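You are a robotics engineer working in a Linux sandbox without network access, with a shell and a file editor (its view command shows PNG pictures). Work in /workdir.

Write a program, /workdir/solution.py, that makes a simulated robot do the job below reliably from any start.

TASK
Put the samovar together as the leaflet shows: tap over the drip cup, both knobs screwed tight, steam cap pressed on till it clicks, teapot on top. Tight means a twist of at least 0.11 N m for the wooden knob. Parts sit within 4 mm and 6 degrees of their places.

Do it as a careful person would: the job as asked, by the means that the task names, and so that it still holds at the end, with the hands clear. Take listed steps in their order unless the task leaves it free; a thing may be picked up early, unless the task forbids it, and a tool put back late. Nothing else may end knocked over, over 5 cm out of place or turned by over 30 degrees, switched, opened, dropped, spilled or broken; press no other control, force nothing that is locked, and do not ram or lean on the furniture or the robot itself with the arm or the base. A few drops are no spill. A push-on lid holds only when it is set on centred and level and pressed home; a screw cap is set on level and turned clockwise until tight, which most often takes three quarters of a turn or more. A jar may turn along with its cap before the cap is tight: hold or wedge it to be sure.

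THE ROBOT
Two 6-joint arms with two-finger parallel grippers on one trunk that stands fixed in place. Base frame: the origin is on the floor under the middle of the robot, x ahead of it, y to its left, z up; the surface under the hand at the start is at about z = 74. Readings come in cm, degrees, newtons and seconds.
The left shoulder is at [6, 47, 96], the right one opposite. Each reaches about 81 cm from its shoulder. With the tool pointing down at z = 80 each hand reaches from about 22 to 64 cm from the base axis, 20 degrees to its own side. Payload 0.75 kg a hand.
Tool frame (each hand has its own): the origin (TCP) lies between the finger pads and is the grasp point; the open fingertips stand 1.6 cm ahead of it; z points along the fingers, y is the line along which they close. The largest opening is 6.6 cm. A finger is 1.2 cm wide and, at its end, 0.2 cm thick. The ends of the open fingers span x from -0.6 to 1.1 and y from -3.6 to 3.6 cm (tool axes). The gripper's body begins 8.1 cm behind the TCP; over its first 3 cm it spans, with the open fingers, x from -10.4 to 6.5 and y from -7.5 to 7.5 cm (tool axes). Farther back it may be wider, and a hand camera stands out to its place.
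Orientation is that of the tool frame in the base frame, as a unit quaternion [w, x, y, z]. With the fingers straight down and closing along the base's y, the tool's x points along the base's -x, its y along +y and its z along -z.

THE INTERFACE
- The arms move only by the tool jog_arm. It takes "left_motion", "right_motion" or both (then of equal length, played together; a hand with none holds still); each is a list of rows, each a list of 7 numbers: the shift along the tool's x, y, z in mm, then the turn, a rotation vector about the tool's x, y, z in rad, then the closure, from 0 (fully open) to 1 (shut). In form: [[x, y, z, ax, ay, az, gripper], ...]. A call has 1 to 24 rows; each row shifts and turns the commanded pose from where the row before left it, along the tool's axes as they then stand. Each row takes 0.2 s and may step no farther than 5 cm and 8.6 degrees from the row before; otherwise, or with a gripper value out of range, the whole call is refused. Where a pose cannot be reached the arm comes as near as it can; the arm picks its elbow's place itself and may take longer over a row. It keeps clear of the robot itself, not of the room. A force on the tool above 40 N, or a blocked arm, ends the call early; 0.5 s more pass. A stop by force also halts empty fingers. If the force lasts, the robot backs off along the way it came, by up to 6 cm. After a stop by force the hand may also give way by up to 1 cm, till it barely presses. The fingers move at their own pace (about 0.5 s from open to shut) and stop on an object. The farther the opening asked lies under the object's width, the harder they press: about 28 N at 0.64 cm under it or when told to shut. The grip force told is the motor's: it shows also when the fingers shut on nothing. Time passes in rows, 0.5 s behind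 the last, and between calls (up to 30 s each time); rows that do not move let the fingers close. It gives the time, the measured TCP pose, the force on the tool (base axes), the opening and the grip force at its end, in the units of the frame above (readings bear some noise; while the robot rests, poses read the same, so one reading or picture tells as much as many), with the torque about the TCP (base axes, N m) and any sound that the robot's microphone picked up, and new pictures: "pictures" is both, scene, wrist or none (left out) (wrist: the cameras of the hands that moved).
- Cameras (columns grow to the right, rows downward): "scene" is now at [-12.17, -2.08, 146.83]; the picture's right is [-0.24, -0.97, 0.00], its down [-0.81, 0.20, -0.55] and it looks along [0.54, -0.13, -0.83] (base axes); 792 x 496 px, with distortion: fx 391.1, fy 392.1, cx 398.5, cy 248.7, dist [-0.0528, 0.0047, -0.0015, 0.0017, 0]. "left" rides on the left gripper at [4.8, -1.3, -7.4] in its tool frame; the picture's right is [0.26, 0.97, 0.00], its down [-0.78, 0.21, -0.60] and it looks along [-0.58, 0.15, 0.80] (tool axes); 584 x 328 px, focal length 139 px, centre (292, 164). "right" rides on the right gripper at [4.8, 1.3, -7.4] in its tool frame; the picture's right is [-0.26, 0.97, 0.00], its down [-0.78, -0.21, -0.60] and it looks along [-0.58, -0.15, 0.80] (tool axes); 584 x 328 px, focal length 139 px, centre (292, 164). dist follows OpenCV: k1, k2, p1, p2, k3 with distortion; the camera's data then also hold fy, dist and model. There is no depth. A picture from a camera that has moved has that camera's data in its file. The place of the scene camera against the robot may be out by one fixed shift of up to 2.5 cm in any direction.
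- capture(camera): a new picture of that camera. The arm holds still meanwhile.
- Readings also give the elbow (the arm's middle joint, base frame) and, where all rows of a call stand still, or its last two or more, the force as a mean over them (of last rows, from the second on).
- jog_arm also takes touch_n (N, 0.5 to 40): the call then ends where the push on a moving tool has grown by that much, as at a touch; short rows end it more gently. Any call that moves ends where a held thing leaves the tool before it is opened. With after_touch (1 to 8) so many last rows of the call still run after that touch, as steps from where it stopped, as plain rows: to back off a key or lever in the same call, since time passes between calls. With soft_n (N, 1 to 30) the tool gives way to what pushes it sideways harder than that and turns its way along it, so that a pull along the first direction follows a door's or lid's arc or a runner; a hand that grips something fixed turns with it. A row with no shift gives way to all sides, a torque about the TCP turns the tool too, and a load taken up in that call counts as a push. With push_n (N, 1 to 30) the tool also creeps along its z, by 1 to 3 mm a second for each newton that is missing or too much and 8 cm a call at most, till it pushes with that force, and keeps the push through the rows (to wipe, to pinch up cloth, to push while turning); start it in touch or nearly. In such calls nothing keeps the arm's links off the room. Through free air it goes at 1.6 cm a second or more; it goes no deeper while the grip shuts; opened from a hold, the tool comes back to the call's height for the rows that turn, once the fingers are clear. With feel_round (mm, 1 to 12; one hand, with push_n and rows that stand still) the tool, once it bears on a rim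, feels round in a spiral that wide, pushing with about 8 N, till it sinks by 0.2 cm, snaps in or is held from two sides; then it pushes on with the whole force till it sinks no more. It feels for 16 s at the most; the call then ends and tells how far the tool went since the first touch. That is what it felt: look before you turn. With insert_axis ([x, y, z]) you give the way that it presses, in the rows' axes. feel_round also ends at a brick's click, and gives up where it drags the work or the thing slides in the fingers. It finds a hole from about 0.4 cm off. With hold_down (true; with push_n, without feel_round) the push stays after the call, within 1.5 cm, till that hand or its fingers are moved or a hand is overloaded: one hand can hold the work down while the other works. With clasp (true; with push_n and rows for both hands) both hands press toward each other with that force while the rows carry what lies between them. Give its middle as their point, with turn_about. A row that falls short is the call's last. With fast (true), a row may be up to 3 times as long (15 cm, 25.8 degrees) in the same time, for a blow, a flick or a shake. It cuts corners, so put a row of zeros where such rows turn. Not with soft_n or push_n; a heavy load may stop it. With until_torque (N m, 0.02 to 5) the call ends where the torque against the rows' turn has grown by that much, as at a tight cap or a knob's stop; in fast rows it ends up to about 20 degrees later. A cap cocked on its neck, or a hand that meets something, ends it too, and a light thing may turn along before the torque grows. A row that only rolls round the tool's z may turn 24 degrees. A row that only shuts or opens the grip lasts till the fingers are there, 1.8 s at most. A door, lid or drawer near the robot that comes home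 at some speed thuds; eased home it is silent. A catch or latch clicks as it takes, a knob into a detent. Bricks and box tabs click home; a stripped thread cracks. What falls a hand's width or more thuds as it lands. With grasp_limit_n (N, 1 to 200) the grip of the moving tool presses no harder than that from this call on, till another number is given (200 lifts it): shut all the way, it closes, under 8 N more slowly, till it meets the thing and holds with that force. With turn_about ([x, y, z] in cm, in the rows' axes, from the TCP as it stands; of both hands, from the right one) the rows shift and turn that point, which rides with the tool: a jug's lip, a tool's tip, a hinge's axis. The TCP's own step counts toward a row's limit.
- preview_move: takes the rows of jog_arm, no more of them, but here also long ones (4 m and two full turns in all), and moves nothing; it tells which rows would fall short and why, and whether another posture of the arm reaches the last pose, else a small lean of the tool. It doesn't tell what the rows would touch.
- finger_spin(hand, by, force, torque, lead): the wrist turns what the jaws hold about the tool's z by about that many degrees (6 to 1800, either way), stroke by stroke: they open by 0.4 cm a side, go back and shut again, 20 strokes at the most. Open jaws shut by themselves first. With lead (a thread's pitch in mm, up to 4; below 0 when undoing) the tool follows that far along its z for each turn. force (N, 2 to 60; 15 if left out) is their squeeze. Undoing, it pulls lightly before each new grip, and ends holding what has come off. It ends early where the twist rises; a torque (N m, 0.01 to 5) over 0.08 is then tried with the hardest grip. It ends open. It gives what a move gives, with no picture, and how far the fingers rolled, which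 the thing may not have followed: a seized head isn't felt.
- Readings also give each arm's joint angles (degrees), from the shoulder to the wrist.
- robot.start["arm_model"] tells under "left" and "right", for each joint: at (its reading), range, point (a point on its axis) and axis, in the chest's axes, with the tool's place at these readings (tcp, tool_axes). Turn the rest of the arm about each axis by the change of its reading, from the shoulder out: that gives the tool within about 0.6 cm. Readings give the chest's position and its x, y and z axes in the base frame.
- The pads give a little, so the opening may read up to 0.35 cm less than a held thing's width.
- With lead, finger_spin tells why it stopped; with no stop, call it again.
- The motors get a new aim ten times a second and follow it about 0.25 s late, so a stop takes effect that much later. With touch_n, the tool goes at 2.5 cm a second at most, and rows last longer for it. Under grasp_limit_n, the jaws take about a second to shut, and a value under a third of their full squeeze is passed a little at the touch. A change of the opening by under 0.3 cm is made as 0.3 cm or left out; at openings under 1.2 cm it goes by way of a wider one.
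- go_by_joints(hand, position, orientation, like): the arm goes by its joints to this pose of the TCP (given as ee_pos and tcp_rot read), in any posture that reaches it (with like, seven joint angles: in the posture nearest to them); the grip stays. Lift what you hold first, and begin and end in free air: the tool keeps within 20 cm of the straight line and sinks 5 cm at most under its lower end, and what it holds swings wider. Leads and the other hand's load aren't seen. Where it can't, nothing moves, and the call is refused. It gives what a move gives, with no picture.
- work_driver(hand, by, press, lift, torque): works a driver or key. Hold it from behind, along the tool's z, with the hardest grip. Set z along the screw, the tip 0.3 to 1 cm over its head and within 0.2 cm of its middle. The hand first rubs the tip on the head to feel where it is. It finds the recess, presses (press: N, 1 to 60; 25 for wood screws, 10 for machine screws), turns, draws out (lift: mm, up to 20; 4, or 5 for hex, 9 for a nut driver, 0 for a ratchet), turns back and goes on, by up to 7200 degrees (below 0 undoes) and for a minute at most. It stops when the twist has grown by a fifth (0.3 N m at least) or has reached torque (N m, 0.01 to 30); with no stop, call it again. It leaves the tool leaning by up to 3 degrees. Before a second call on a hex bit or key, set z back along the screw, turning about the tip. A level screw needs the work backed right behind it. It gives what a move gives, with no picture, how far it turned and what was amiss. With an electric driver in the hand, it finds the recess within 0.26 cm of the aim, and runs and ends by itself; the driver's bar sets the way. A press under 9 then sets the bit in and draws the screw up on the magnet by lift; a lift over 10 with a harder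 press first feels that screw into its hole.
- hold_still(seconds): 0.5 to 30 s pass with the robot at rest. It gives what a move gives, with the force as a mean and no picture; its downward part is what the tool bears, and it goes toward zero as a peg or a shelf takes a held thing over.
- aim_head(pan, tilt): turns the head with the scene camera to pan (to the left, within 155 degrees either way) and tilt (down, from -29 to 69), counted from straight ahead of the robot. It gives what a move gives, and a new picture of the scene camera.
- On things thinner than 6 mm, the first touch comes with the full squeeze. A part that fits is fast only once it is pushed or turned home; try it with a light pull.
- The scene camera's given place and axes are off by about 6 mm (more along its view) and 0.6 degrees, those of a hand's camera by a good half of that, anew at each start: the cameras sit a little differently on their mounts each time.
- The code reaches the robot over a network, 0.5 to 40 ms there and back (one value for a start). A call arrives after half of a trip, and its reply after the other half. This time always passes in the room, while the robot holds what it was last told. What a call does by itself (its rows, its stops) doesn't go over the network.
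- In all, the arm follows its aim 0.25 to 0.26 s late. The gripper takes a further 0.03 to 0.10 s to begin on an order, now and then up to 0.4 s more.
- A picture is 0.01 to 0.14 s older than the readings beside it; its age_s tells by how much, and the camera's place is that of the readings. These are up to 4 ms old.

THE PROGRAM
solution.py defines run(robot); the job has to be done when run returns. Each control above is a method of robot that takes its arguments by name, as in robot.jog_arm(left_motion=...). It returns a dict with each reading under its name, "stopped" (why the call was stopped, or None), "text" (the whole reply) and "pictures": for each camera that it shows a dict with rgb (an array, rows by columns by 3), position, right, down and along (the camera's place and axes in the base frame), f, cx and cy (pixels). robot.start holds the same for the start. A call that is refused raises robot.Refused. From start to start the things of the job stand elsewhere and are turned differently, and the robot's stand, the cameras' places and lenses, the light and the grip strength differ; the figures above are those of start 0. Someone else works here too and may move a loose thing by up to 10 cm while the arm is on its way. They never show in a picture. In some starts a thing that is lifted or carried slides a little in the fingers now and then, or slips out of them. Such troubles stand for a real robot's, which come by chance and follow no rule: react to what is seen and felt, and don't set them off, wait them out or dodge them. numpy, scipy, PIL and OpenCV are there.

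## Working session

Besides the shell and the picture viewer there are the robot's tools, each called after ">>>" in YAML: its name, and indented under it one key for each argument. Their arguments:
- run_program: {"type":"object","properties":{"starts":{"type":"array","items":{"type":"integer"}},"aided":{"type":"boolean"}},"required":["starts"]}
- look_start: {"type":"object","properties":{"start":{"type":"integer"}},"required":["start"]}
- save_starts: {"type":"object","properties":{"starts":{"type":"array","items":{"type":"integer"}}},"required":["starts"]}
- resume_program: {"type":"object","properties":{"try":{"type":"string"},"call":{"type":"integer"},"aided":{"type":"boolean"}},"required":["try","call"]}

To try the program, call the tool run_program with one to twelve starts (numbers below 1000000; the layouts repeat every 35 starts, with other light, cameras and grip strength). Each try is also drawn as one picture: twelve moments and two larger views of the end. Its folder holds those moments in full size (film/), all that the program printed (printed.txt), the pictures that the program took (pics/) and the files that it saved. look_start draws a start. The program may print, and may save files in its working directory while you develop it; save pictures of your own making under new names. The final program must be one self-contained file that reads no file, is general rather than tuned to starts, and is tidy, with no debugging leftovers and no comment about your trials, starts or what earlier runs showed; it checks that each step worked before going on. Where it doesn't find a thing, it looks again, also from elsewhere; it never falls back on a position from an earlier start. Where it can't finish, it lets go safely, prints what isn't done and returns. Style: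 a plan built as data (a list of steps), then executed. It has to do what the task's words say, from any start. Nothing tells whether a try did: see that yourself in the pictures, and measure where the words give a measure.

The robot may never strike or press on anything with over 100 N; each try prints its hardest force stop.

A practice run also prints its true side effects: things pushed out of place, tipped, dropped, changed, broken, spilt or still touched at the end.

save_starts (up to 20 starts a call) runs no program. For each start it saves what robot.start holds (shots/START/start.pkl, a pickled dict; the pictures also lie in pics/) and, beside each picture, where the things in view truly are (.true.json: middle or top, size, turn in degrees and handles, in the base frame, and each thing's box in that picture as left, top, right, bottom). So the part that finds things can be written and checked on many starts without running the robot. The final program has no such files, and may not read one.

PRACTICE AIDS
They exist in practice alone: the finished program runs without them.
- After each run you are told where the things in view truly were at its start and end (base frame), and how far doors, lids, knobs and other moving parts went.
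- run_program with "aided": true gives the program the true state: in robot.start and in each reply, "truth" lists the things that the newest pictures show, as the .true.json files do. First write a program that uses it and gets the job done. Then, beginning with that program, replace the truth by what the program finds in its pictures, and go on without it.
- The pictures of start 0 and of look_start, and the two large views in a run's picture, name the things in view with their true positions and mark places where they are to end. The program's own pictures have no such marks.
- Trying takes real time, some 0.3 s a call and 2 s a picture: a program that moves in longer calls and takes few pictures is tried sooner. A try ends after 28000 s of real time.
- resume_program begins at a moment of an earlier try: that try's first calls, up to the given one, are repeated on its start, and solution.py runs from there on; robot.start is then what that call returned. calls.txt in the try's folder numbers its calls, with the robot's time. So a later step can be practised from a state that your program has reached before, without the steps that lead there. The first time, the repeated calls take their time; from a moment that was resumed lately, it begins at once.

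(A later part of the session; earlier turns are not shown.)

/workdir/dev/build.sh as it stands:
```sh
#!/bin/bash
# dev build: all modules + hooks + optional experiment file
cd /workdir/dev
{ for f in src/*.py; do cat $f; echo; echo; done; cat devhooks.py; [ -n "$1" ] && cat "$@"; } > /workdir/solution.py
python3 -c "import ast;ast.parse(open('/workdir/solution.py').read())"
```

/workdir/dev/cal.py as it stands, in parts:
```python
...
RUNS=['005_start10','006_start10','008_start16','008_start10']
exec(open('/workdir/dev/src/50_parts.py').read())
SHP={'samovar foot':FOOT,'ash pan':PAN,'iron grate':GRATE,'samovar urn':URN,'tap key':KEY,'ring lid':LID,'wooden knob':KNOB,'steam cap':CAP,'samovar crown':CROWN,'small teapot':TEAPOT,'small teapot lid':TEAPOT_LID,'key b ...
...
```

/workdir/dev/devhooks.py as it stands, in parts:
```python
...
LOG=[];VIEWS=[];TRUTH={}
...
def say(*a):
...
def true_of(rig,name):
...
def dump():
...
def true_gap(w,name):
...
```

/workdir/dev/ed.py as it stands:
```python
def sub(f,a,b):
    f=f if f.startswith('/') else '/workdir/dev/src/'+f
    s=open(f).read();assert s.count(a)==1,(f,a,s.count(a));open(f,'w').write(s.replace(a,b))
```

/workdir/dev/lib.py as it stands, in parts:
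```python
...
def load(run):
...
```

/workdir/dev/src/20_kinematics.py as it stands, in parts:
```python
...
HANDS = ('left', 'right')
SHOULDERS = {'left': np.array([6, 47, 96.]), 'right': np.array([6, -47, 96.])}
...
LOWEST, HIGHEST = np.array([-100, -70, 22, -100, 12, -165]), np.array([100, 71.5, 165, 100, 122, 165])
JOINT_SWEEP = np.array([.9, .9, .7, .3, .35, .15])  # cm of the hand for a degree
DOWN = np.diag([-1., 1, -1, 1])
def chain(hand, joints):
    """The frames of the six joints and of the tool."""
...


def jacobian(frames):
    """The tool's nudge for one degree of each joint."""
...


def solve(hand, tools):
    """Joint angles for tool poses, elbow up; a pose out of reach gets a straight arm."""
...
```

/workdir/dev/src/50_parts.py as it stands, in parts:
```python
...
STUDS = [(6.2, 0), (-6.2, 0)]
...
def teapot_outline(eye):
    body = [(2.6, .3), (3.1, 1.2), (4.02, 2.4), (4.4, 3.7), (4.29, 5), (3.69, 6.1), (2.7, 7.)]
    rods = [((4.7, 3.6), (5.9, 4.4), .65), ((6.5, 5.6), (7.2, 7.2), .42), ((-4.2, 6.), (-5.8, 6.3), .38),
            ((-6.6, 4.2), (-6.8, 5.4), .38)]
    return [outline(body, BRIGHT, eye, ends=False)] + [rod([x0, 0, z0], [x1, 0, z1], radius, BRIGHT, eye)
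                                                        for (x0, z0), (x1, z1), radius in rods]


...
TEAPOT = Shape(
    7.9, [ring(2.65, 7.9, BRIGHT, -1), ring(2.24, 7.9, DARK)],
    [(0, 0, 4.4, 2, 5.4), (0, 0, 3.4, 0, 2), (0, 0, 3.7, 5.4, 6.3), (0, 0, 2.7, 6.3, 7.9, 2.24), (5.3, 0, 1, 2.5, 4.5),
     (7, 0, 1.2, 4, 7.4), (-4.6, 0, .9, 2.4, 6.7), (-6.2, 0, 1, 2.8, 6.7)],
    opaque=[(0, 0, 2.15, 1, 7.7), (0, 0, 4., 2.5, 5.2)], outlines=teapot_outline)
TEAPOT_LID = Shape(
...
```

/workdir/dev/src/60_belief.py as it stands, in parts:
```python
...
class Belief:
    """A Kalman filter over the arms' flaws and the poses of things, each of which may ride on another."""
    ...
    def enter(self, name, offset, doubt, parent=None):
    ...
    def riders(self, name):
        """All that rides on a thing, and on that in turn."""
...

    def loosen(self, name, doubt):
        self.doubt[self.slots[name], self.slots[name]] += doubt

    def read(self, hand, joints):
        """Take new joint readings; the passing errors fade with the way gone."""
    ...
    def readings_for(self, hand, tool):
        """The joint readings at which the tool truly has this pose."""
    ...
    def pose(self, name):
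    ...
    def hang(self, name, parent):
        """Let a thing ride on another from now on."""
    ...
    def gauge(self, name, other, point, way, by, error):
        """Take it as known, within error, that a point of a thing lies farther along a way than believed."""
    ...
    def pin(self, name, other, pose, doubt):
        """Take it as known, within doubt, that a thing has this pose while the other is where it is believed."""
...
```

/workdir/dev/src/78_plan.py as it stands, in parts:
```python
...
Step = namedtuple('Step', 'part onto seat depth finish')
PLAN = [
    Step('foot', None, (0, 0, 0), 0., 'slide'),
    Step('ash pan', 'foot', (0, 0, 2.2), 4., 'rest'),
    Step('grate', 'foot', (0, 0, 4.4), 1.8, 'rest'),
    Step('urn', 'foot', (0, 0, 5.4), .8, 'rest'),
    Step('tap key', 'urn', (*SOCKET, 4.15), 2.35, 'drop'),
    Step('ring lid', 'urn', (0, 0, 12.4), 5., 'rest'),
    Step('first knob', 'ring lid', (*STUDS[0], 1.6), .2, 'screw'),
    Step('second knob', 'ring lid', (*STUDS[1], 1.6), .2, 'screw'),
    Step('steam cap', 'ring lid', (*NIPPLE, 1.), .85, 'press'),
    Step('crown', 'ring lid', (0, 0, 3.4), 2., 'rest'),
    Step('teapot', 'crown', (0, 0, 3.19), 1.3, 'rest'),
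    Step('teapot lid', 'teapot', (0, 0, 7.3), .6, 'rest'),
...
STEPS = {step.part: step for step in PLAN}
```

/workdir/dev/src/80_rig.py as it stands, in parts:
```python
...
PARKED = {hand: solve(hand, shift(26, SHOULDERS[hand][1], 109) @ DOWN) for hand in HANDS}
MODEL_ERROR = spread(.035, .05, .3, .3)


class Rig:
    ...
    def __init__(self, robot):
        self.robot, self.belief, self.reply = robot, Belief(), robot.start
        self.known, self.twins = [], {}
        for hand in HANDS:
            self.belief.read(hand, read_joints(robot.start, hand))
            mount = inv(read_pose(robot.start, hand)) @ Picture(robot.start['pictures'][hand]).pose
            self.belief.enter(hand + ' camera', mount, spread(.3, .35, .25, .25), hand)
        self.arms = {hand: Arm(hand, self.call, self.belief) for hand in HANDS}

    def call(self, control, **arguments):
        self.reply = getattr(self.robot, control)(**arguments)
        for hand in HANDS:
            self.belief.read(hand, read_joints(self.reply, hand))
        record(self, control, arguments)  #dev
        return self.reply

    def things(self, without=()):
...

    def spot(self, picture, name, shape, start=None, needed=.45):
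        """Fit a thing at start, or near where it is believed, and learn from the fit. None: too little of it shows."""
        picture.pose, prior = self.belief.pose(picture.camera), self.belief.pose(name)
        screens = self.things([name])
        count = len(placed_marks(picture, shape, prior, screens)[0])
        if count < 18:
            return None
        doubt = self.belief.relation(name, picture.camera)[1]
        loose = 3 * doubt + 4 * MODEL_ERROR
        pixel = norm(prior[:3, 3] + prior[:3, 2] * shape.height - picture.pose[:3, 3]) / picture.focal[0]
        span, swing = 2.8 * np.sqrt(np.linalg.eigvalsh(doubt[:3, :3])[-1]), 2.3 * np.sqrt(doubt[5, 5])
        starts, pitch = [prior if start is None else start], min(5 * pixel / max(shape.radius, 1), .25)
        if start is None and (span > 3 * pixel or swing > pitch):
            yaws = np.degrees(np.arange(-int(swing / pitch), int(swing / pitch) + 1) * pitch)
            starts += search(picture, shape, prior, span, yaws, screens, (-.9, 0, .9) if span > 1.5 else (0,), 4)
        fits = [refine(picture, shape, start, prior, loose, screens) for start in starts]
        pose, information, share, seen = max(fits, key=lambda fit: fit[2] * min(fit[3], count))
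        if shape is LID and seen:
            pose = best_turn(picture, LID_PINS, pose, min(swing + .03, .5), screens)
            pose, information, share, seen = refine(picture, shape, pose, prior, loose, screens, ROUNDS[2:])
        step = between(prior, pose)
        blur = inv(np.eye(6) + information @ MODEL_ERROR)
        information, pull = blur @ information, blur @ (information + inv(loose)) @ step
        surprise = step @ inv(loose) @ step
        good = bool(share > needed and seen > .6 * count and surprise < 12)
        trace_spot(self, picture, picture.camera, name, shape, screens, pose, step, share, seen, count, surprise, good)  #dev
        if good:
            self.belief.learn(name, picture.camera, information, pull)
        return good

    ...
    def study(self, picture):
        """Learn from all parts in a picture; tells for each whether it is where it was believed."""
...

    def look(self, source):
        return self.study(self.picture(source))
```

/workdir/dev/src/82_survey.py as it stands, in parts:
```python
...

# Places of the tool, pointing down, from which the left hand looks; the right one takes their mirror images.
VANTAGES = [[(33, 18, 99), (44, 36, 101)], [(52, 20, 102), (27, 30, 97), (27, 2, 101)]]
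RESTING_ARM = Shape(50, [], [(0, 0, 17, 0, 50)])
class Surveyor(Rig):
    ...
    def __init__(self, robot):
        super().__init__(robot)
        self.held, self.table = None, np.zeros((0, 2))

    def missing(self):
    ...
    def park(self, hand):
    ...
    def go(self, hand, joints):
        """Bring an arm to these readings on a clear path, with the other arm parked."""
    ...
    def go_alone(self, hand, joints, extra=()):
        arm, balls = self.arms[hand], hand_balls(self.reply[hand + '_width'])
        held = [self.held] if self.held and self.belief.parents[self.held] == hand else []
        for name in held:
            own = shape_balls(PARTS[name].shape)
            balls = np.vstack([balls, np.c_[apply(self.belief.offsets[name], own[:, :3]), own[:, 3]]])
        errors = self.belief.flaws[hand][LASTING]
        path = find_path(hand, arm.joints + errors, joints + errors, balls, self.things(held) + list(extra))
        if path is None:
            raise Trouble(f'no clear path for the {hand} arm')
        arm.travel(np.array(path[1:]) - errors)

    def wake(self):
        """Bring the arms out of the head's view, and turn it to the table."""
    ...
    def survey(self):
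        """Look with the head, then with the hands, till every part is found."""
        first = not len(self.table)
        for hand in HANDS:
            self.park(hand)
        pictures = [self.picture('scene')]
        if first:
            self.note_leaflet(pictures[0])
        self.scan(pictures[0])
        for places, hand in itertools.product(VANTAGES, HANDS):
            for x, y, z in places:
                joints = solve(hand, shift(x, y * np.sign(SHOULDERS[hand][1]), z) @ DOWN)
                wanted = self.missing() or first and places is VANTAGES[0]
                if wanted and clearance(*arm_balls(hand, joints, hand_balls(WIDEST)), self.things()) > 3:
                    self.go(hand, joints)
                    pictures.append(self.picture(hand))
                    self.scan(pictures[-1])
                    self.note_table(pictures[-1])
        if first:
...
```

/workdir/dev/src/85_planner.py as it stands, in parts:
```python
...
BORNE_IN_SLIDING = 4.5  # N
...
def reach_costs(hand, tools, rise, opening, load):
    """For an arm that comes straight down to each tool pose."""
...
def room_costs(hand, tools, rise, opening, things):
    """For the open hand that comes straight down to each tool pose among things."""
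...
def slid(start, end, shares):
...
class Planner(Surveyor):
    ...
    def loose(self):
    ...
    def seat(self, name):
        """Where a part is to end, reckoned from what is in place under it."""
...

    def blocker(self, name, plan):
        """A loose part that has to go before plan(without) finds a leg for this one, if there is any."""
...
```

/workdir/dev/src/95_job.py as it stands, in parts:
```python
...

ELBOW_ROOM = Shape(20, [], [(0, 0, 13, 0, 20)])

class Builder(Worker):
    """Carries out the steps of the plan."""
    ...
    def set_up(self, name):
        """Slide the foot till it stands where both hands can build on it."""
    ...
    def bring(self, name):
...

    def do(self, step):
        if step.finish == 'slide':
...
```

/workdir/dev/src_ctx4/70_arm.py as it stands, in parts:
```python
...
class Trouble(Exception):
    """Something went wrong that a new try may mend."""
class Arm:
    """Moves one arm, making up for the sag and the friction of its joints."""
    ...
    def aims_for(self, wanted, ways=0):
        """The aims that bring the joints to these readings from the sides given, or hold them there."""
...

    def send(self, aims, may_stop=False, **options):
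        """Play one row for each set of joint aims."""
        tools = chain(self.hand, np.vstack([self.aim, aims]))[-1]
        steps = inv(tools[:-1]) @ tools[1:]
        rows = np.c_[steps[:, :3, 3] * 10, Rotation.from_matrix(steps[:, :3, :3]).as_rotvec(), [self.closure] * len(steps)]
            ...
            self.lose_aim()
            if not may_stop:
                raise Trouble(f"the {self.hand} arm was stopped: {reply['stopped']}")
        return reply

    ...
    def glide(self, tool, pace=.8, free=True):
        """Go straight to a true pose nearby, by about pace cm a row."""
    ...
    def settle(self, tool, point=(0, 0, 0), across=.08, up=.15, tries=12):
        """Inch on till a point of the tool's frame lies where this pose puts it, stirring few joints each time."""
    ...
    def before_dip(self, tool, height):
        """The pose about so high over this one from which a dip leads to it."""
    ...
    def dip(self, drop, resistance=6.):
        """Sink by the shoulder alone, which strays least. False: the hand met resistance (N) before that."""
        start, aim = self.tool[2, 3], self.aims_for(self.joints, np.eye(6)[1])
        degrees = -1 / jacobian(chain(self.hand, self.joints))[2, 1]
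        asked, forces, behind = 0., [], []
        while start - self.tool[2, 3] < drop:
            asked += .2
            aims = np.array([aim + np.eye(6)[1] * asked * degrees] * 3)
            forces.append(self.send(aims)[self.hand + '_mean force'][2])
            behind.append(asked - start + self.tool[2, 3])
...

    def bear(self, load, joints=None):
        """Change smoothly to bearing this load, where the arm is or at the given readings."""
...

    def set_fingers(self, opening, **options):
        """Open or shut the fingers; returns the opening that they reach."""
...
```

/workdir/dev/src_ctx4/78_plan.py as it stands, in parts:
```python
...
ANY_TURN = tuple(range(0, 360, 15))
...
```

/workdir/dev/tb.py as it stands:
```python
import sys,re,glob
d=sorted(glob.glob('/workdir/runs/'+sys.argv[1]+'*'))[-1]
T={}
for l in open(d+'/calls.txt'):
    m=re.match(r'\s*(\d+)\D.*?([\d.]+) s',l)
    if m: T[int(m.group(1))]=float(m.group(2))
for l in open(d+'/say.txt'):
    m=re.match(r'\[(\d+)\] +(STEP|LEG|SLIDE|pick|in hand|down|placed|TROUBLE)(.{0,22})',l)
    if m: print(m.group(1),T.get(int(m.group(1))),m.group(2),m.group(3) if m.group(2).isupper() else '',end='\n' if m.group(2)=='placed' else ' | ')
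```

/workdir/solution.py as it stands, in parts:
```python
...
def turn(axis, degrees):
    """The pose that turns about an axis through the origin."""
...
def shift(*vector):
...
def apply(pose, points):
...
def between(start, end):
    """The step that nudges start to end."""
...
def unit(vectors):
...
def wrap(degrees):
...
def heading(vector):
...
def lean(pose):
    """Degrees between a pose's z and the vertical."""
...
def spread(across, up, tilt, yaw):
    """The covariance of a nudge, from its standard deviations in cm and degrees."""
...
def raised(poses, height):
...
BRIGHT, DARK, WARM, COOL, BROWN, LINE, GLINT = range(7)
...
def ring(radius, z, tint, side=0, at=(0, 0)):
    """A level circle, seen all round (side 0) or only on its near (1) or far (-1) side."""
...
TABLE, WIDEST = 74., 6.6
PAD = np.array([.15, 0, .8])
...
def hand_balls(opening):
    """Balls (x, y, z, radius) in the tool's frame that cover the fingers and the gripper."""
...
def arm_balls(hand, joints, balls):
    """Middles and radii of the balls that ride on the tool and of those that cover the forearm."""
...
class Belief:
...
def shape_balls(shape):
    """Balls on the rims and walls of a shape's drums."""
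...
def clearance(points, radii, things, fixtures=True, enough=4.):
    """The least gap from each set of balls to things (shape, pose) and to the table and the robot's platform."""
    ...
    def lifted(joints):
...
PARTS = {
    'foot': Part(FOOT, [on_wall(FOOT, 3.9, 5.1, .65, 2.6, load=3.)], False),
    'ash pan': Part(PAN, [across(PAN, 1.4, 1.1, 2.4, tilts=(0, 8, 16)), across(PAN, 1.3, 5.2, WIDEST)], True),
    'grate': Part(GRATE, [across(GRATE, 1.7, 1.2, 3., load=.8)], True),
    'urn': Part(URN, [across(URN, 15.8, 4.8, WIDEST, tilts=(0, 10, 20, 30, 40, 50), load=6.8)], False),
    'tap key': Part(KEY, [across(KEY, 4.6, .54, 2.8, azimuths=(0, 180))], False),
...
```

View /workdir/v.png

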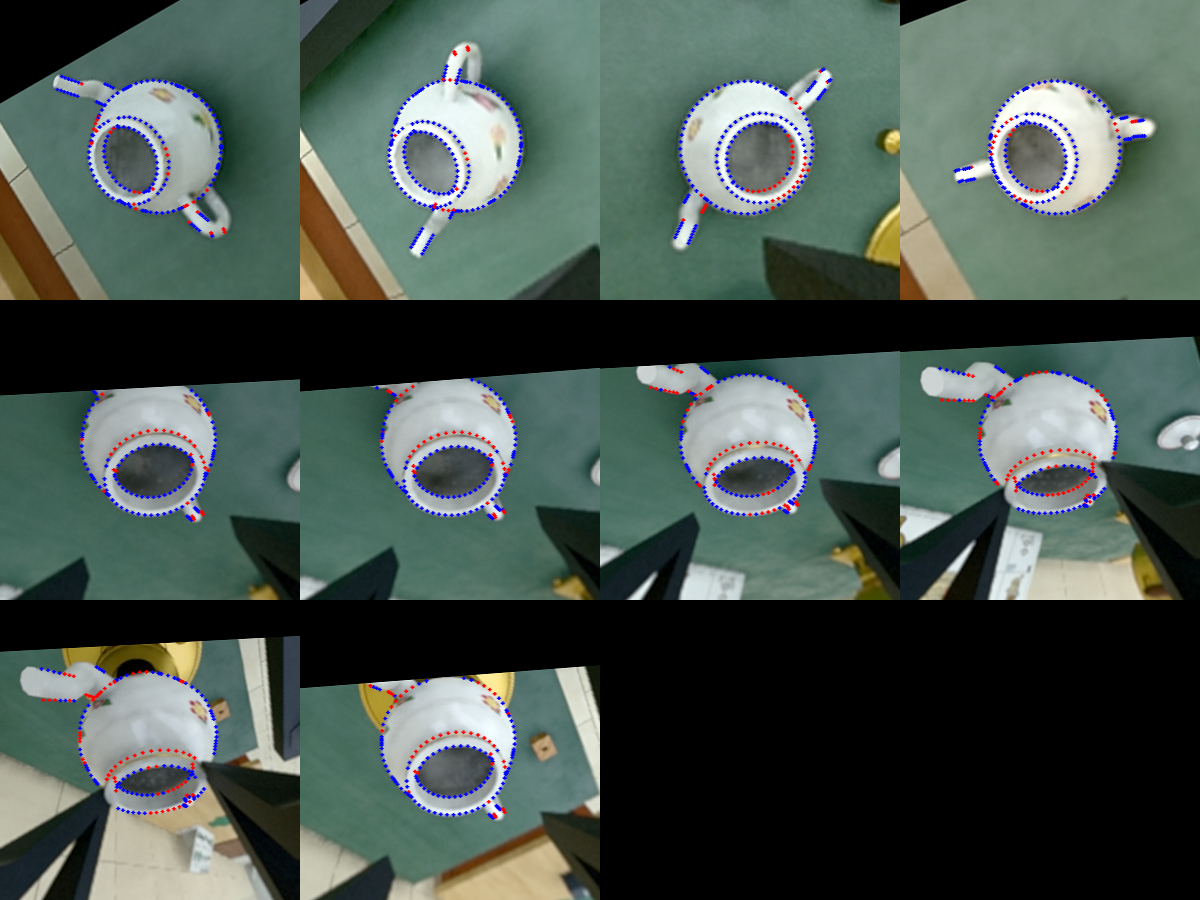

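```bash
cd /workdir/dev; grep -h -B1 "  width" ../runs/021*/say.txt | grep -v '^--' | paste - - | awk '{print $3,$4,$NF}' | tr '\n' ';'; echo
python3 - <<'E'
exec(open('ed.py').read())
sub('50_parts.py','''    body = [(2.6, .3), (3.1, 1.2), (4.02, 2.4), (4.4, 3.7), (4.29, 5), (3.69, 6.1), (2.7, 7.)]
    rods = [((4.7, 3.6), (5.9, 4.4), .65), ((6.5, 5.6), (7.2, 7.2), .42), ((-4.2, 6.), (-5.8, 6.3), .38),
            ((-6.6, 4.2), (-6.8, 5.4), .38)]''','''    body = [(2.8, .3), (3.7, 1.2), (4.25, 2.4), (4.63, 3.7), (4.46, 5), (3.92, 6.1), (3.4, 6.8)]
    rods = [((4.9, 3.7), (5.9, 4.4), .7), ((6.3, 5.8), (7.25, 7.5), .43), ((-5.15, 6.5), (-6.35, 6.25), .42),
            ((-6.9, 4.8), (-7.05, 5.55), .42)]''')
sub('50_parts.py','''[ring(2.65, 7.9, BRIGHT, -1), ring(2.24, 7.9, DARK)],
    [(0, 0, 4.4, 2, 5.4)''','''[ring(2.78, 7.95, BRIGHT, -1), ring(2.25, 7.88, DARK, 1), ring(2.33, 6.9, DARK, -1)],
    [(0, 0, 4.55, 2, 5.4)''')
sub('50_parts.py','''(7, 0, 1.2, 4, 7.4), (-4.6, 0, .9, 2.4, 6.7), (-6.2, 0, 1, 2.8, 6.7)],
    opaque=[(0, 0, 2.15, 1, 7.7), (0, 0, 4., 2.5, 5.2)]''','''(6.8, 0, 1.1, 4, 7.8), (-4.8, 0, .9, 2.4, 6.9), (-6.5, 0, 1, 2.8, 6.9)],
    opaque=[(0, 0, 1.9, 1, 6), (0, 0, 4.2, 2.6, 5.2)]''')

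sub('20_kinematics.py','JOINT_SWEEP =','END_STOPS = np.array([[-175, -104, 0, -175, -105, -175], [175, 70, 175, 175, 126, 175]])\nJOINT_SWEEP =')
sub('70_arm.py','''        tools = chain(self.hand, np.vstack([self.aim, aims]))[-1]
''','''        aims = np.clip(aims, *END_STOPS)
        tools = chain(self.hand, np.vstack([self.aim, aims]))[-1]
''')
sub('70_arm.py','def send(self, aims, may_stop=False, **options):','def send(self, aims, **options):')
sub('70_arm.py','''            if not may_stop:
                raise''','''            raise''')
sub('70_arm.py','''    def bear(self, load''','''    def lowered(self, aim, drop):
        """These aims with the shoulder's changed so that the tool sinks by drop."""
        return aim - np.eye(6)[1] * drop / jacobian(chain(self.hand, self.joints))[2, 1]

    def roll(self, angle):
        """Turn the last joint alone."""
        rows = int(abs(angle - self.aim[5]) / 23) + 1
        return self.send(np.linspace(self.aim, np.r_[self.aim[:5], angle], rows + 1)[1:])

    def bear(self, load''')
sub('70_arm.py','''        degrees = -1 / jacobian(chain(self.hand, self.joints))[2, 1]
''','')
sub('70_arm.py','''            aims = np.array([aim + np.eye(6)[1] * asked * degrees] * 3)
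            forces.append(self.send(aims)[self.hand + '_mean force'][2])''','''            forces.append(self.send(np.array([self.lowered(aim, asked)] * 3))[self.hand + '_mean force'][2])''')

sub('78_plan.py',"(*STUDS[0], 1.6), .2,","(*STUDS[0], 1.), .8,")
sub('78_plan.py',"(*STUDS[1], 1.6), .2,","(*STUDS[1], 1.), .8,")
sub('78_plan.py',"(0, 0, 3.19), 1.3, 'rest')","(0, 0, 3.19), 1.3, 'centre')")

sub('80_rig.py','''        self.reply = getattr(self.robot, control)(**arguments)
''','''        try:
            self.reply = getattr(self.robot, control)(**arguments)
        except self.robot.Refused as refusal:
            raise Trouble(f'a move was refused: {refusal}') from None
        self.snaps += any(sound in (self.reply.get('heard') or '') for sound in ('snap', 'click'))
''')
sub('80_rig.py',"self.known, self.twins = [], {}","self.known, self.twins, self.snaps = [], {}, 0")
sub('80_rig.py','''def spot(self, picture, name, shape, start=None, needed=.45):
        """Fit a thing at start, or near where it is believed, and learn from the fit. None: too little of it shows."""''','''def spot(self, picture, name, shape, start=None, needed=.45, slack=np.zeros((6, 6))):
        """Fit a thing at start, or near where it is believed, and learn from the fit. None: too little of it shows.

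        slack is the covariance of a move that it may have made unnoticed.
        """''')
sub('80_rig.py',"picture.camera)[1]\n        loose","picture.camera)[1] + slack\n        loose")
sub('80_rig.py',"""        if good:
            self.belief.learn""","""        if good:
            self.belief.loosen(name, slack)
            self.belief.learn""")
sub('80_rig.py','''    def look(self, source):
        return self.study(self.picture(source))
''','''    def look(self, source, name=None, slack=SLIPPED):
        """Learn from a new picture; tells whether the named part shows, where it was believed or within slack."""
        picture = self.picture(source)
        good = self.study(picture).get(name)
        if good is False and name in self.known:
            good = self.spot(picture, name, PARTS[name].shape, needed=.55, slack=slack)
        return good
''')
sub('80_rig.py','MODEL_ERROR = spread(.035, .05, .3, .3)','MODEL_ERROR = spread(.035, .05, .3, .3)\nSLIPPED, PUSHED = spread(.6, .6, 6, 6), spread(2, .03, .2, 8)')
sub('60_belief.py','''    def loosen(self, name, doubt):
        self.doubt[self.slots[name], self.slots[name]] += doubt''','''    def loosen(self, name, doubt):
        """Allow for a move of a thing, whose covariance is given in base axes."""
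        axes = np.kron(np.eye(2), self.pose(self.parents[name])[:3, :3])
        self.doubt[self.slots[name], self.slots[name]] += axes.T @ doubt @ axes''')
sub('80_rig.py',"""            self.belief.loosen(name, slack)
""","""            if slack.any():
                self.belief.loosen(name, slack)
""")

s=open('src/82_survey.py').read()
s=s.replace('''# Places of the tool, pointing down, from which the left hand looks; the right one takes their mirror images.
VANTAGES = [[(33, 18, 99), (44, 36, 101)], [(52, 20, 102), (27, 30, 97), (27, 2, 101)]]''','''# Places of the tool, pointing down, and the headings in which the left hand looks from them; the right one
# takes their mirror images. The second lot serves only while a part is missing.
VANTAGES = [[(31, 22, 100, -90), (40, 32, 101, 0)], [(32, 16, 100, 90), (50, 22, 102, -100), (44, 20, 102, 120), (28, 4, 101, 0)]]''')
s=s.replace('''            for x, y, z in places:
                joints = solve(hand, shift(x, y * np.sign(SHOULDERS[hand][1]), z) @ DOWN)
''','''            side = np.sign(SHOULDERS[hand][1])
            for x, y, z, yaw in places:
                joints = solve(hand, shift(x, y * side, z) @ turn(Z, yaw * side) @ DOWN)
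''')
s=s.replace('''        held = [self.held] if self.held and self.belief.parents[self.held] == hand else []
        for name in held:
            own = shape_balls(PARTS[name].shape)
            balls = np.vstack([balls, np.c_[apply(self.belief.offsets[name], own[:, :3]), own[:, 3]]])
''','''        held = [name for name in self.belief.riders(hand) if name in self.known]
        for name in held:
            own = shape_balls(PARTS[name].shape)
            balls = np.vstack([balls, np.c_[apply(inv(arm.tool) @ self.belief.pose(name), own[:, :3]), own[:, 3]]])
''')
s=s.replace("self.held, self.table = None, np.zeros((0, 2))","self.table = np.zeros((0, 2))")
open('src/82_survey.py','w').write(s)

sub('85_planner.py','''    def blocker(self''','''    def leg_aside(self, name, leg):
        """The leg to a free place on the table for a part that is in the hand."""
        spots, costs = self.spots(name)
        tools = spots @ leg.grip
        costs += reach_costs(leg.hand, tools, leg.grips.rise, leg.grips.opening, leg.grips.load)
        near = np.isfinite(costs)
        if near.any():
            costs[near] += room_costs(leg.hand, tools[near], leg.grips.rise, leg.grips.opening, self.things([name]))
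        if np.isinf(costs.min(initial=np.inf)):
            raise Trouble(f'no room to put the {name} down')
        return leg._replace(goal=spots[costs.argmin()], final=False)

    def blocker(self''')
E
cat > src/90_hands.py <<'E'
# ---------------------------------------------------------------- handling

POKES = np.array([(0, 0)] * 2 + [turn(Z, angle)[:2, 0] * .27 for angle in (0, 180, 60, 240, 120, 300)]
                 + [turn(Z, angle)[:2, 0] * .48 for angle in range(30, 390, 60)])
ON_TABLE = spread(50, .03, .2, 500)
THREAD = .6  # cm that a knob goes down while it is screwed on
HARDEST_PRESS = 28.  # N


class Worker(Planner):
    """Picks parts up, carries them and sets them down, looking before each touch."""

    def __init__(self, robot):
        super().__init__(robot)
        self.held, self.fastened = None, []

    def check(self, hand, name):
        """Look, and insist that a part is about where it was believed."""
        before = self.belief.pose(name)
        if not self.look(hand, name, SLIPPED if self.belief.parents[name] else PUSHED):
            if name in self.known and not self.belief.parents[name]:
                self.known.remove(name)
            raise Trouble(f'the {name} does not show where it was')
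        moved = between(before, self.belief.pose(name))
        if norm(moved[:2]) > 2 or norm(moved[3:]) > .2:
            raise Trouble(f'the {name} has moved')

    def grasp(self, name, leg):
        arm, grips, belief = self.arms[leg.hand], leg.grips, self.belief

        def tool(height=0.):
            return raised(belief.pose(name) @ leg.grip, height)

        arm.set_fingers(grips.opening)
        self.go(leg.hand, belief.readings_for(leg.hand, tool(grips.rise + 1)))
        self.check(leg.hand, name)
        arm.glide(tool(grips.rise - 2))
        self.check(leg.hand, name)
        arm.settle(tool(grips.rise - 2), PAD, across=.13, up=.3)
        arm.glide(tool(.1))
        arm.settle(tool(), PAD, across=.15, tries=6)
        say('  pick', name, leg.hand, 'miss', between(arm.tool, tool()), arm.joints, true_gap(self, name))  #dev
        arm.bear(0)
        width = arm.set_fingers(0)
        say('  width', width)  #dev
        if not -.6 < width - grips.width < 1:
            raise Trouble(f'the fingers missed the {name}')
        belief.hang(name, leg.hand)
        belief.loosen(name, spread(.15, .1, 1.5, 1.5))

    def drag(self, name, leg):
        """Slide a part on the table, bearing some of its weight."""
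        self.grasp(name, leg)
        arm, belief = self.arms[leg.hand], self.belief
        arm.bear(min(leg.grips.load, BORNE_IN_SLIDING))
        for share in (0, .8, .5):
            behind = (arm.aim - arm.aims_for(arm.joints)) * [1, 0, 0, 1, 0, 1] * share
            step = between(belief.pose(name), leg.goal)
            count = int(max(norm(step[:2]), 15 * abs(step[5])) / .6) + 2
            poses = slid(belief.pose(name), leg.goal, np.arange(1, count + 1) / count) @ inv(belief.offsets[name])
            for piece in np.array_split(poses, count // 12 + 1):
                arm.send(arm.aims_for(np.array([belief.readings_for(leg.hand, pose) for pose in piece])) + behind)
                say('  drag', between(leg.goal, belief.pose(name)) * [1, 1, 1, 57, 57, 57], self.reply[leg.hand + '_width'], self.reply[leg.hand + '_contact_force'])  #dev
        belief.loosen(name, spread(.4, .2, 1, 6))
        self.let_go(name, leg, None)
        self.check(leg.hand, name)
        say('  dragged', between(leg.goal, belief.pose(name)) * [1, 1, 1, 57, 57, 57], true_gap(self, name))  #dev

    def lift(self, name, leg):
        arm, belief = self.arms[leg.hand], self.belief
        lifted, self.held = raised(arm.tool, 3), (name, leg)
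        belief.loads[leg.hand] = leg.grips.load
        arm.bear(leg.grips.load)
        for _ in range(3):
            if arm.tool[2, 3] < lifted[2, 3] - .7:
                arm.glide(lifted)
        point = apply(belief.pose(name) @ leg.grip, PAD[None])[0]
        belief.gauge(name, leg.hand, point, arm.tool[:3, 1], (arm.tool[:3, 3] - point) @ arm.tool[:3, 1], .04)
        self.watch(leg.hand, name, 0)
        say('  in hand', between(inv(leg.grip), belief.offsets[name]) * [1, 1, 1, 57, 57, 57], true_gap(self, name))  #dev

    def watch(self, hand, name, creep):
        """Look at a held part, which may have crept by about so much in the fingers."""
        self.belief.loosen(name, spread(creep, creep, 10 * creep, 10 * creep))
        if self.look(hand, name) is False:
            say('UNSEEN in hand', name)  #dev

    def lower(self, hand, name, goal, depth):
        """Lower the held part till it is nearly in a seat that is depth deep, trying round about if it lands on the rim."""
        arm, belief = self.arms[hand], self.belief

        def tool(height, aside=(0, 0)):
            return shift(aside, height) @ goal() @ inv(belief.offsets[name])

        def above():
            return belief.pose(name)[2, 3] - goal()[2, 3]

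        def poke(aside, with_look):
            if with_look:
                arm.glide(tool(depth + 1))
                self.watch(hand, name, .03)
            hover = arm.before_dip(tool(depth, aside), .5)
            arm.glide(hover)
            good = arm.settle(hover, belief.offsets[name][:3, 3], across=.07 if depth else .3, up=.2)
            if depth:
                arm.dip(above() - depth + .5)
            say('  poke', aside, good, between(goal(), belief.pose(name)) * [1, 1, 1, 57, 57, 57], true_gap(self, name))  #dev

        if not depth:
            return poke((0, 0), True)
        on_rim = None
        if depth < .5:
            poke(.6 * unit(goal()[:2, 3] - belief.pose(STEPS[name].onto)[:2, 3]), True)
            belief.gauge(name, STEPS[name].onto, belief.pose(name)[:3, 3], Z, depth - above(), .02)
            on_rim = arm.joints
        for count, aside in enumerate(POKES):
            poke(aside, count % 3 == 0)
            sunk = depth - above() if on_rim is None else belief.tool(hand, on_rim)[0][2, 3] - arm.tool[2, 3]
            say(f'  sunk {sunk:.2f}')  #dev
            if sunk > min(.33, .55 * depth):
                break
        else:
            raise Trouble(f'the {name} does not go in')
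        for _ in range(int(2.5 * depth)):
            if above() > .85:
                arm.glide(tool(max(above() - .7, .5), aside), free=False)
        if above() > 1:
            raise Trouble(f'the {name} sticks')

    def screw(self, name, leg):
        pass

    def press(self, name, leg, snaps):
        """Push a cap down, little by little, till a snap is heard."""
        arm = self.arms[leg.hand]
        free, forces = arm.aims_for(arm.joints), []
        while self.snaps == snaps:
            forces.append(arm.send(np.array([arm.lowered(arm.aim, .2)] * 3))[leg.hand + '_mean force'][2])
            say('  press', forces[-1], arm.tool[2, 3])  #dev
            if self.snaps == snaps and (forces[-1] > HARDEST_PRESS or len(forces) > 16):
                arm.send(np.linspace(arm.aim, free, 4))
                raise Trouble(f'the {name} does not click')
        self.fastened.append(name)

    def let_go(self, name, leg, onto):
        arm, belief = self.arms[leg.hand], self.belief
        self.held = None
        belief.hang(name, onto)
        belief.loosen(name, spread(.2, .15, 2, 1))
        if onto is None:
            belief.pin(name, None, leg.goal, ON_TABLE)
        belief.loads[leg.hand] = 0
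        arm.bear(0)
        arm.set_fingers(min(self.reply[leg.hand + '_width'] + 1.1, leg.grips.opening))
        say('  opened', between(belief.pose(name) @ leg.grip, arm.tool) * [1, 1, 1, 57, 57, 57])  #dev
        arm.glide(raised(arm.tool, leg.grips.rise), pace=.5, free=False)

    def deliver(self, name, leg):
        """Take the held part to the leg's end, and leave it there."""
        arm, belief, snaps = self.arms[leg.hand], self.belief, self.snaps
        step = STEPS[name] if leg.final else Step(name, None, None, 0., 'rest')
        place, thread = inv(belief.pose(step.onto)) @ leg.goal, THREAD * (step.finish == 'screw')

        def goal():
            return belief.pose(step.onto) @ raised(place, thread)

        self.go(leg.hand, belief.readings_for(leg.hand, raised(goal() @ inv(belief.offsets[name]), step.depth + 2.5)))
        self.watch(leg.hand, name, .1)
        self.lower(leg.hand, name, goal, step.depth - thread)
        if step.finish == 'screw':
            self.screw(name, leg)
        elif step.finish == 'press':
            self.press(name, leg, snaps)
        else:
            arm.dip(belief.pose(name)[2, 3] - goal()[2, 3] + (-.35 if step.finish == 'drop' else .25))
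        say('  down', between(goal(), belief.pose(name)) * [1, 1, 1, 57, 57, 57])  #dev
        self.let_go(name, leg, step.onto)
        seen = self.look(leg.hand, name)
        say('  placed', name, seen, between(goal(), belief.pose(name)) * [1, 1, 1, 57, 57, 57], true_gap(self, name))  #dev
        if leg.final and PARTS[name].turns == ANY_TURN:
            belief.offsets[name] = belief.offsets[name] @ turn(Z, -heading(belief.offsets[name][:3, 0]))

    def carry(self, name, leg):
        """Take a part along one leg of its way. A wide one will hide its seat, so that is looked at first."""
        if leg.final and PARTS[name].shape.radius > 6:
            self.go(leg.hand, self.belief.readings_for(leg.hand, raised(leg.goal @ leg.grip, STEPS[name].depth + 1 + leg.grips.rise * bool(self.belief.parents[name]))))
            onto = STEPS[name].onto
            place = inv(self.belief.pose(onto)) @ leg.goal
            self.look(leg.hand)
        else:
            onto = STEPS[name].onto if leg.final else None
            place = inv(self.belief.pose(onto)) @ leg.goal
        self.grasp(name, leg)
        self.lift(name, leg)
        self.deliver(name, leg._replace(goal=self.belief.pose(onto) @ place))

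    def recover(self):
        """After trouble: get both hands empty and clear of all things."""
        for hand, arm in self.arms.items():
            name, leg = self.held if self.held and self.held[1].hand == hand else (None, None)
            width = self.reply[hand + '_width']
            if name and width < max(leg.grips.width - .6, SHUT):
                self.held = None
            if not (name and self.held):
                for rider in [child for child, parent in self.belief.parents.items() if parent == hand and child in PARTS]:
                    self.belief.hang(rider, None)
                    self.known = [other for other in self.known if other != rider]
                self.belief.loads[hand] = arm.load = 0
                if arm.closure == 1:
                    arm.set_fingers(min(width + 1.5, WIDEST))
            if clearance(*arm_balls(hand, arm.joints, hand_balls(width)), self.things()) < 2 or arm.adrift:
                arm.glide(raised(arm.tool, 6), free=False)
            if name and self.held:
                self.deliver(name, self.leg_aside(name, leg))
E
python3 - <<'E'
exec(open('/workdir/dev/ed.py').read())
sub('90_hands.py','''        if leg.final and PARTS[name].shape.radius > 6:
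            self.go(leg.hand, self.belief.readings_for(leg.hand, raised(leg.goal @ leg.grip, STEPS[name].depth + 1 + leg.grips.rise * bool(self.belief.parents[name]))))
            onto = STEPS[name].onto
            place = inv(self.belief.pose(onto)) @ leg.goal
            self.look(leg.hand)
        else:
            onto = STEPS[name].onto if leg.final else None
            place = inv(self.belief.pose(onto)) @ leg.goal
''','''        onto = STEPS[name].onto if leg.final else None
        place = inv(self.belief.pose(onto)) @ leg.goal
        if onto and PARTS[name].shape.radius > 6 and not self.belief.parents[name]:
            self.go(leg.hand, self.belief.readings_for(leg.hand, raised(leg.goal @ leg.grip, STEPS[name].depth + 1)))
            self.look(leg.hand)
''')
sub('90_hands.py','HARDEST_PRESS = 28.  # N','HARDEST_PRESS = 28.  # N\nSHUT = .05  # cm of opening under which the fingers are empty')
s=open('/workdir/dev/src/95_job.py').read()
i=s.index('    def do(self, step)')
s=s[:i]+'''    def in_place(self, name, strictness):
        """Whether a part sits on its seat, within this share of what the task allows."""
        step, turns = STEPS[name], PARTS[name].turns
        if self.belief.parents[name] != step.onto or step.finish in ('screw', 'press'):
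            return name in self.fastened
        if step.finish == 'centre':
            for hand in HANDS:
                self.park(hand)
            self.look('scene')
        offset = inv(self.seat(name)) @ self.belief.pose(name)
        say('  misfit', name, between(np.eye(4), offset) * [1, 1, 1, 57, 57, 57], true_gap(self, name))  #dev
        if offset[2, 3] > .45 or lean(offset) > 4.5 or norm(offset[:2, 3]) > 1.2:
            return False
        self.belief.pin(name, step.onto, self.seat(name), spread(50 if step.finish == 'centre' else .15, .05, 1, 500))
        offset = inv(self.seat(name)) @ self.belief.pose(name)
        askew = 0 if turns == ANY_TURN else abs(wrap(heading(offset[:3, 0]) - np.array(turns))).min()
        return askew < 6 * strictness and (step.finish != 'centre' or norm(offset[:2, 3]) < .4 * strictness)

    def put(self, name):
        """Bring a part to its seat, and again while it doesn't sit well."""
        self.done = [other for other in self.done if other != name]
        for strictness in (.6, .6, .75, 1):
            if self.in_place(name, strictness):
                return self.done.append(name)
            self.bring(name)
        raise Trouble(f'the {name} does not sit well')

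    def do(self, step):
        if self.missing():
            self.survey()
        if step.finish == 'slide':
            self.set_up(step.part)
            self.done.append(step.part)
            return
        if step.onto == 'ring lid':
            self.put(step.onto)
        self.put(step.part)

    def attempt(self, step):
        """Carry out a step, mending what goes wrong on the way. False: it can't be done."""
        for tries in range(TRIES):
            try:
                if tries:
                    self.recover()
                checkpoint(self, step)  #dev
                self.do(step)
                return True
            except Trouble as trouble:
                say('TROUBLE', trouble)  #dev
                print(f'{step.part}: {trouble}')
        return False

    def withdraw(self):
        """End with both hands empty and parked."""
        for _ in range(TRIES):
            try:
                self.recover()
                for hand in HANDS:
                    self.park(hand)
                return
            except Trouble as trouble:
                print(f'withdrawing: {trouble}')


def run(robot):
    builder = Builder(robot)
    builder.wake()
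    for step in PLAN:
        if not builder.attempt(step):
            break
    builder.withdraw()
    undone = builder.loose()
    print('Not done: ' + ', '.join(undone) if undone else 'The samovar is put together.')
'''
s=s.replace("ELBOW_ROOM =","TRIES = 6\nELBOW_ROOM =")
open('/workdir/dev/src/95_job.py','w').write(s)
E
cat >> devhooks.py <<'E'
def checkpoint(w,step):
    say('STEP',step.part,'t',w.reply['time'])
    st={k:v for k,v in w.__dict__.items() if k not in ('robot','arms','reply')}
    arms={h:{k:v for k,v in a.__dict__.items() if k not in ('call','belief')} for h,a in w.arms.items()}
    with open(f'ck{len(LOG)}.pkl','wb') as f: pickle.dump(({**st,'belief':w.belief.__dict__,'held':None},arms,step.part),f)
def restore(robot,path):
    st,arms,part=pickle.load(open(path,'rb'));w=Builder.__new__(Builder);w.__dict__.update(st);w.belief=Belief.__new__(Belief);w.belief.__dict__.update(st['belief'])
    w.robot,w.reply=robot,robot.start;w.arms={h:Arm(h,w.call,w.belief) for h in HANDS}
    for h in HANDS: w.arms[h].__dict__.update(arms[h])
    return w,part
E
cat > main.py <<'E'
_run=run
def run(robot):
    try:
        if globals().get('CK'):
            w,part=restore(robot,CK)
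            for step in PLAN[list(STEPS).index(part):list(STEPS).index(globals().get('LAST','teapot lid'))+1]:
                if not w.attempt(step): break
            w.withdraw()
        else:
            if globals().get('LAST'): del PLAN[list(STEPS).index(LAST)+1:]
            _run(robot)
    except Exception as e:
        say(traceback.format_exc());print('ERR',repr(e))
    dump()
E
cat > e10.py <<'E'
def tyaw(w,name):
    t=true_of(w,name);l=true_of(w,'ring lid');return f"knob z{t['centre'][2]} y{t['yaw']} t{t['tilt']} lid y{l['yaw']} t{l['tilt']}" if t and l else ''
def screw(w,name,leg):
    h=leg.hand;a=w.arms[h];total=0;w.held=None
    def log(tag):
        r=w.reply;say('  '+tag,round(total),f'lag {a.aim[5]-a.joints[5]:.2f}',r[h+'_wrist_torque'][2],r[h+'_contact_force'],r[h+'_width'],r[h+'_grasp_force'],f'z{a.tool[2,3]:.2f}',r.get('heard') or '');return r[h+'_wrist_torque'][2]
    a.bear(-2);hit=False
    lim={'grasp_limit_n':7} if name=='first knob' else {}
    for stroke in range(10):
        a.send(np.array([a.lowered(a.aim,.1)]))
        while a.aim[5]<169 and not hit:
            d=min(170-a.aim[5],340 if name=='first knob' or total<1400 else 15);a.roll(a.aim[5]+d);total+=d
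            tq=abs(log('TURN'));hit=tq>(.1 if name=='first knob' else .7) or bool(w.reply.get('heard'))
        w.picture(h);say('   ',tyaw(w,name))
        if hit: break
        a.set_fingers(3.3);a.roll(-170);log('BACK');a.set_fingers(0,**lim);log('SHUT')
    if name=='first knob':
        a.set_fingers(3.3);a.roll(-170);log('BACK')
        for f in (7,10,14):
            a.set_fingers(0,grasp_limit_n=f);log('SHUT')
            for k in range(4): a.roll(a.aim[5]+15);total+=15;log('MORE')
            w.picture(h);say('   ',tyaw(w,name));a.set_fingers(3.3);log('OPEN')
        a.set_fingers(3.3,grasp_limit_n=200)
    w.belief.loosen('ring lid',spread(.1,.02,.2,3))
    w.belief.enter(name,inv(a.tool)@w.seat(name),spread(.05,.1,.5,.1),h);w.fastened.append(name)
Worker.screw=screw
E
echo "LAST='foot'" > last.py; ./build.sh main.py e10.py last.py; python3 -m pyflakes ../solution.py 2>/dev/null | head
```

```text
first knob 2.29;foot right 1.29;ash pan 1.07;grate right 1.07;second knob 2.33;urn left 5.0;tap key 0.48;ring lid 5.99;first knob 2.33;first knob 2.33;second knob 2.33;second knob 2.33;steam cap 1.81;crown right 0.22;teapot right 5.48;teapot lid 1.37;
```

```bash
cd /workdir/dev; python3 - <<'E'
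exec(open('/workdir/dev/ed.py').read())
sub('90_hands.py','SHUT = .05','SHUT = .12')
sub('90_hands.py','if not -.6 < width - grips.width < 1:','if not max(grips.width - .6, SHUT) < width < grips.width + 1:')
E
./build.sh main.py e10.py last.py
```

```text
(no output)
```

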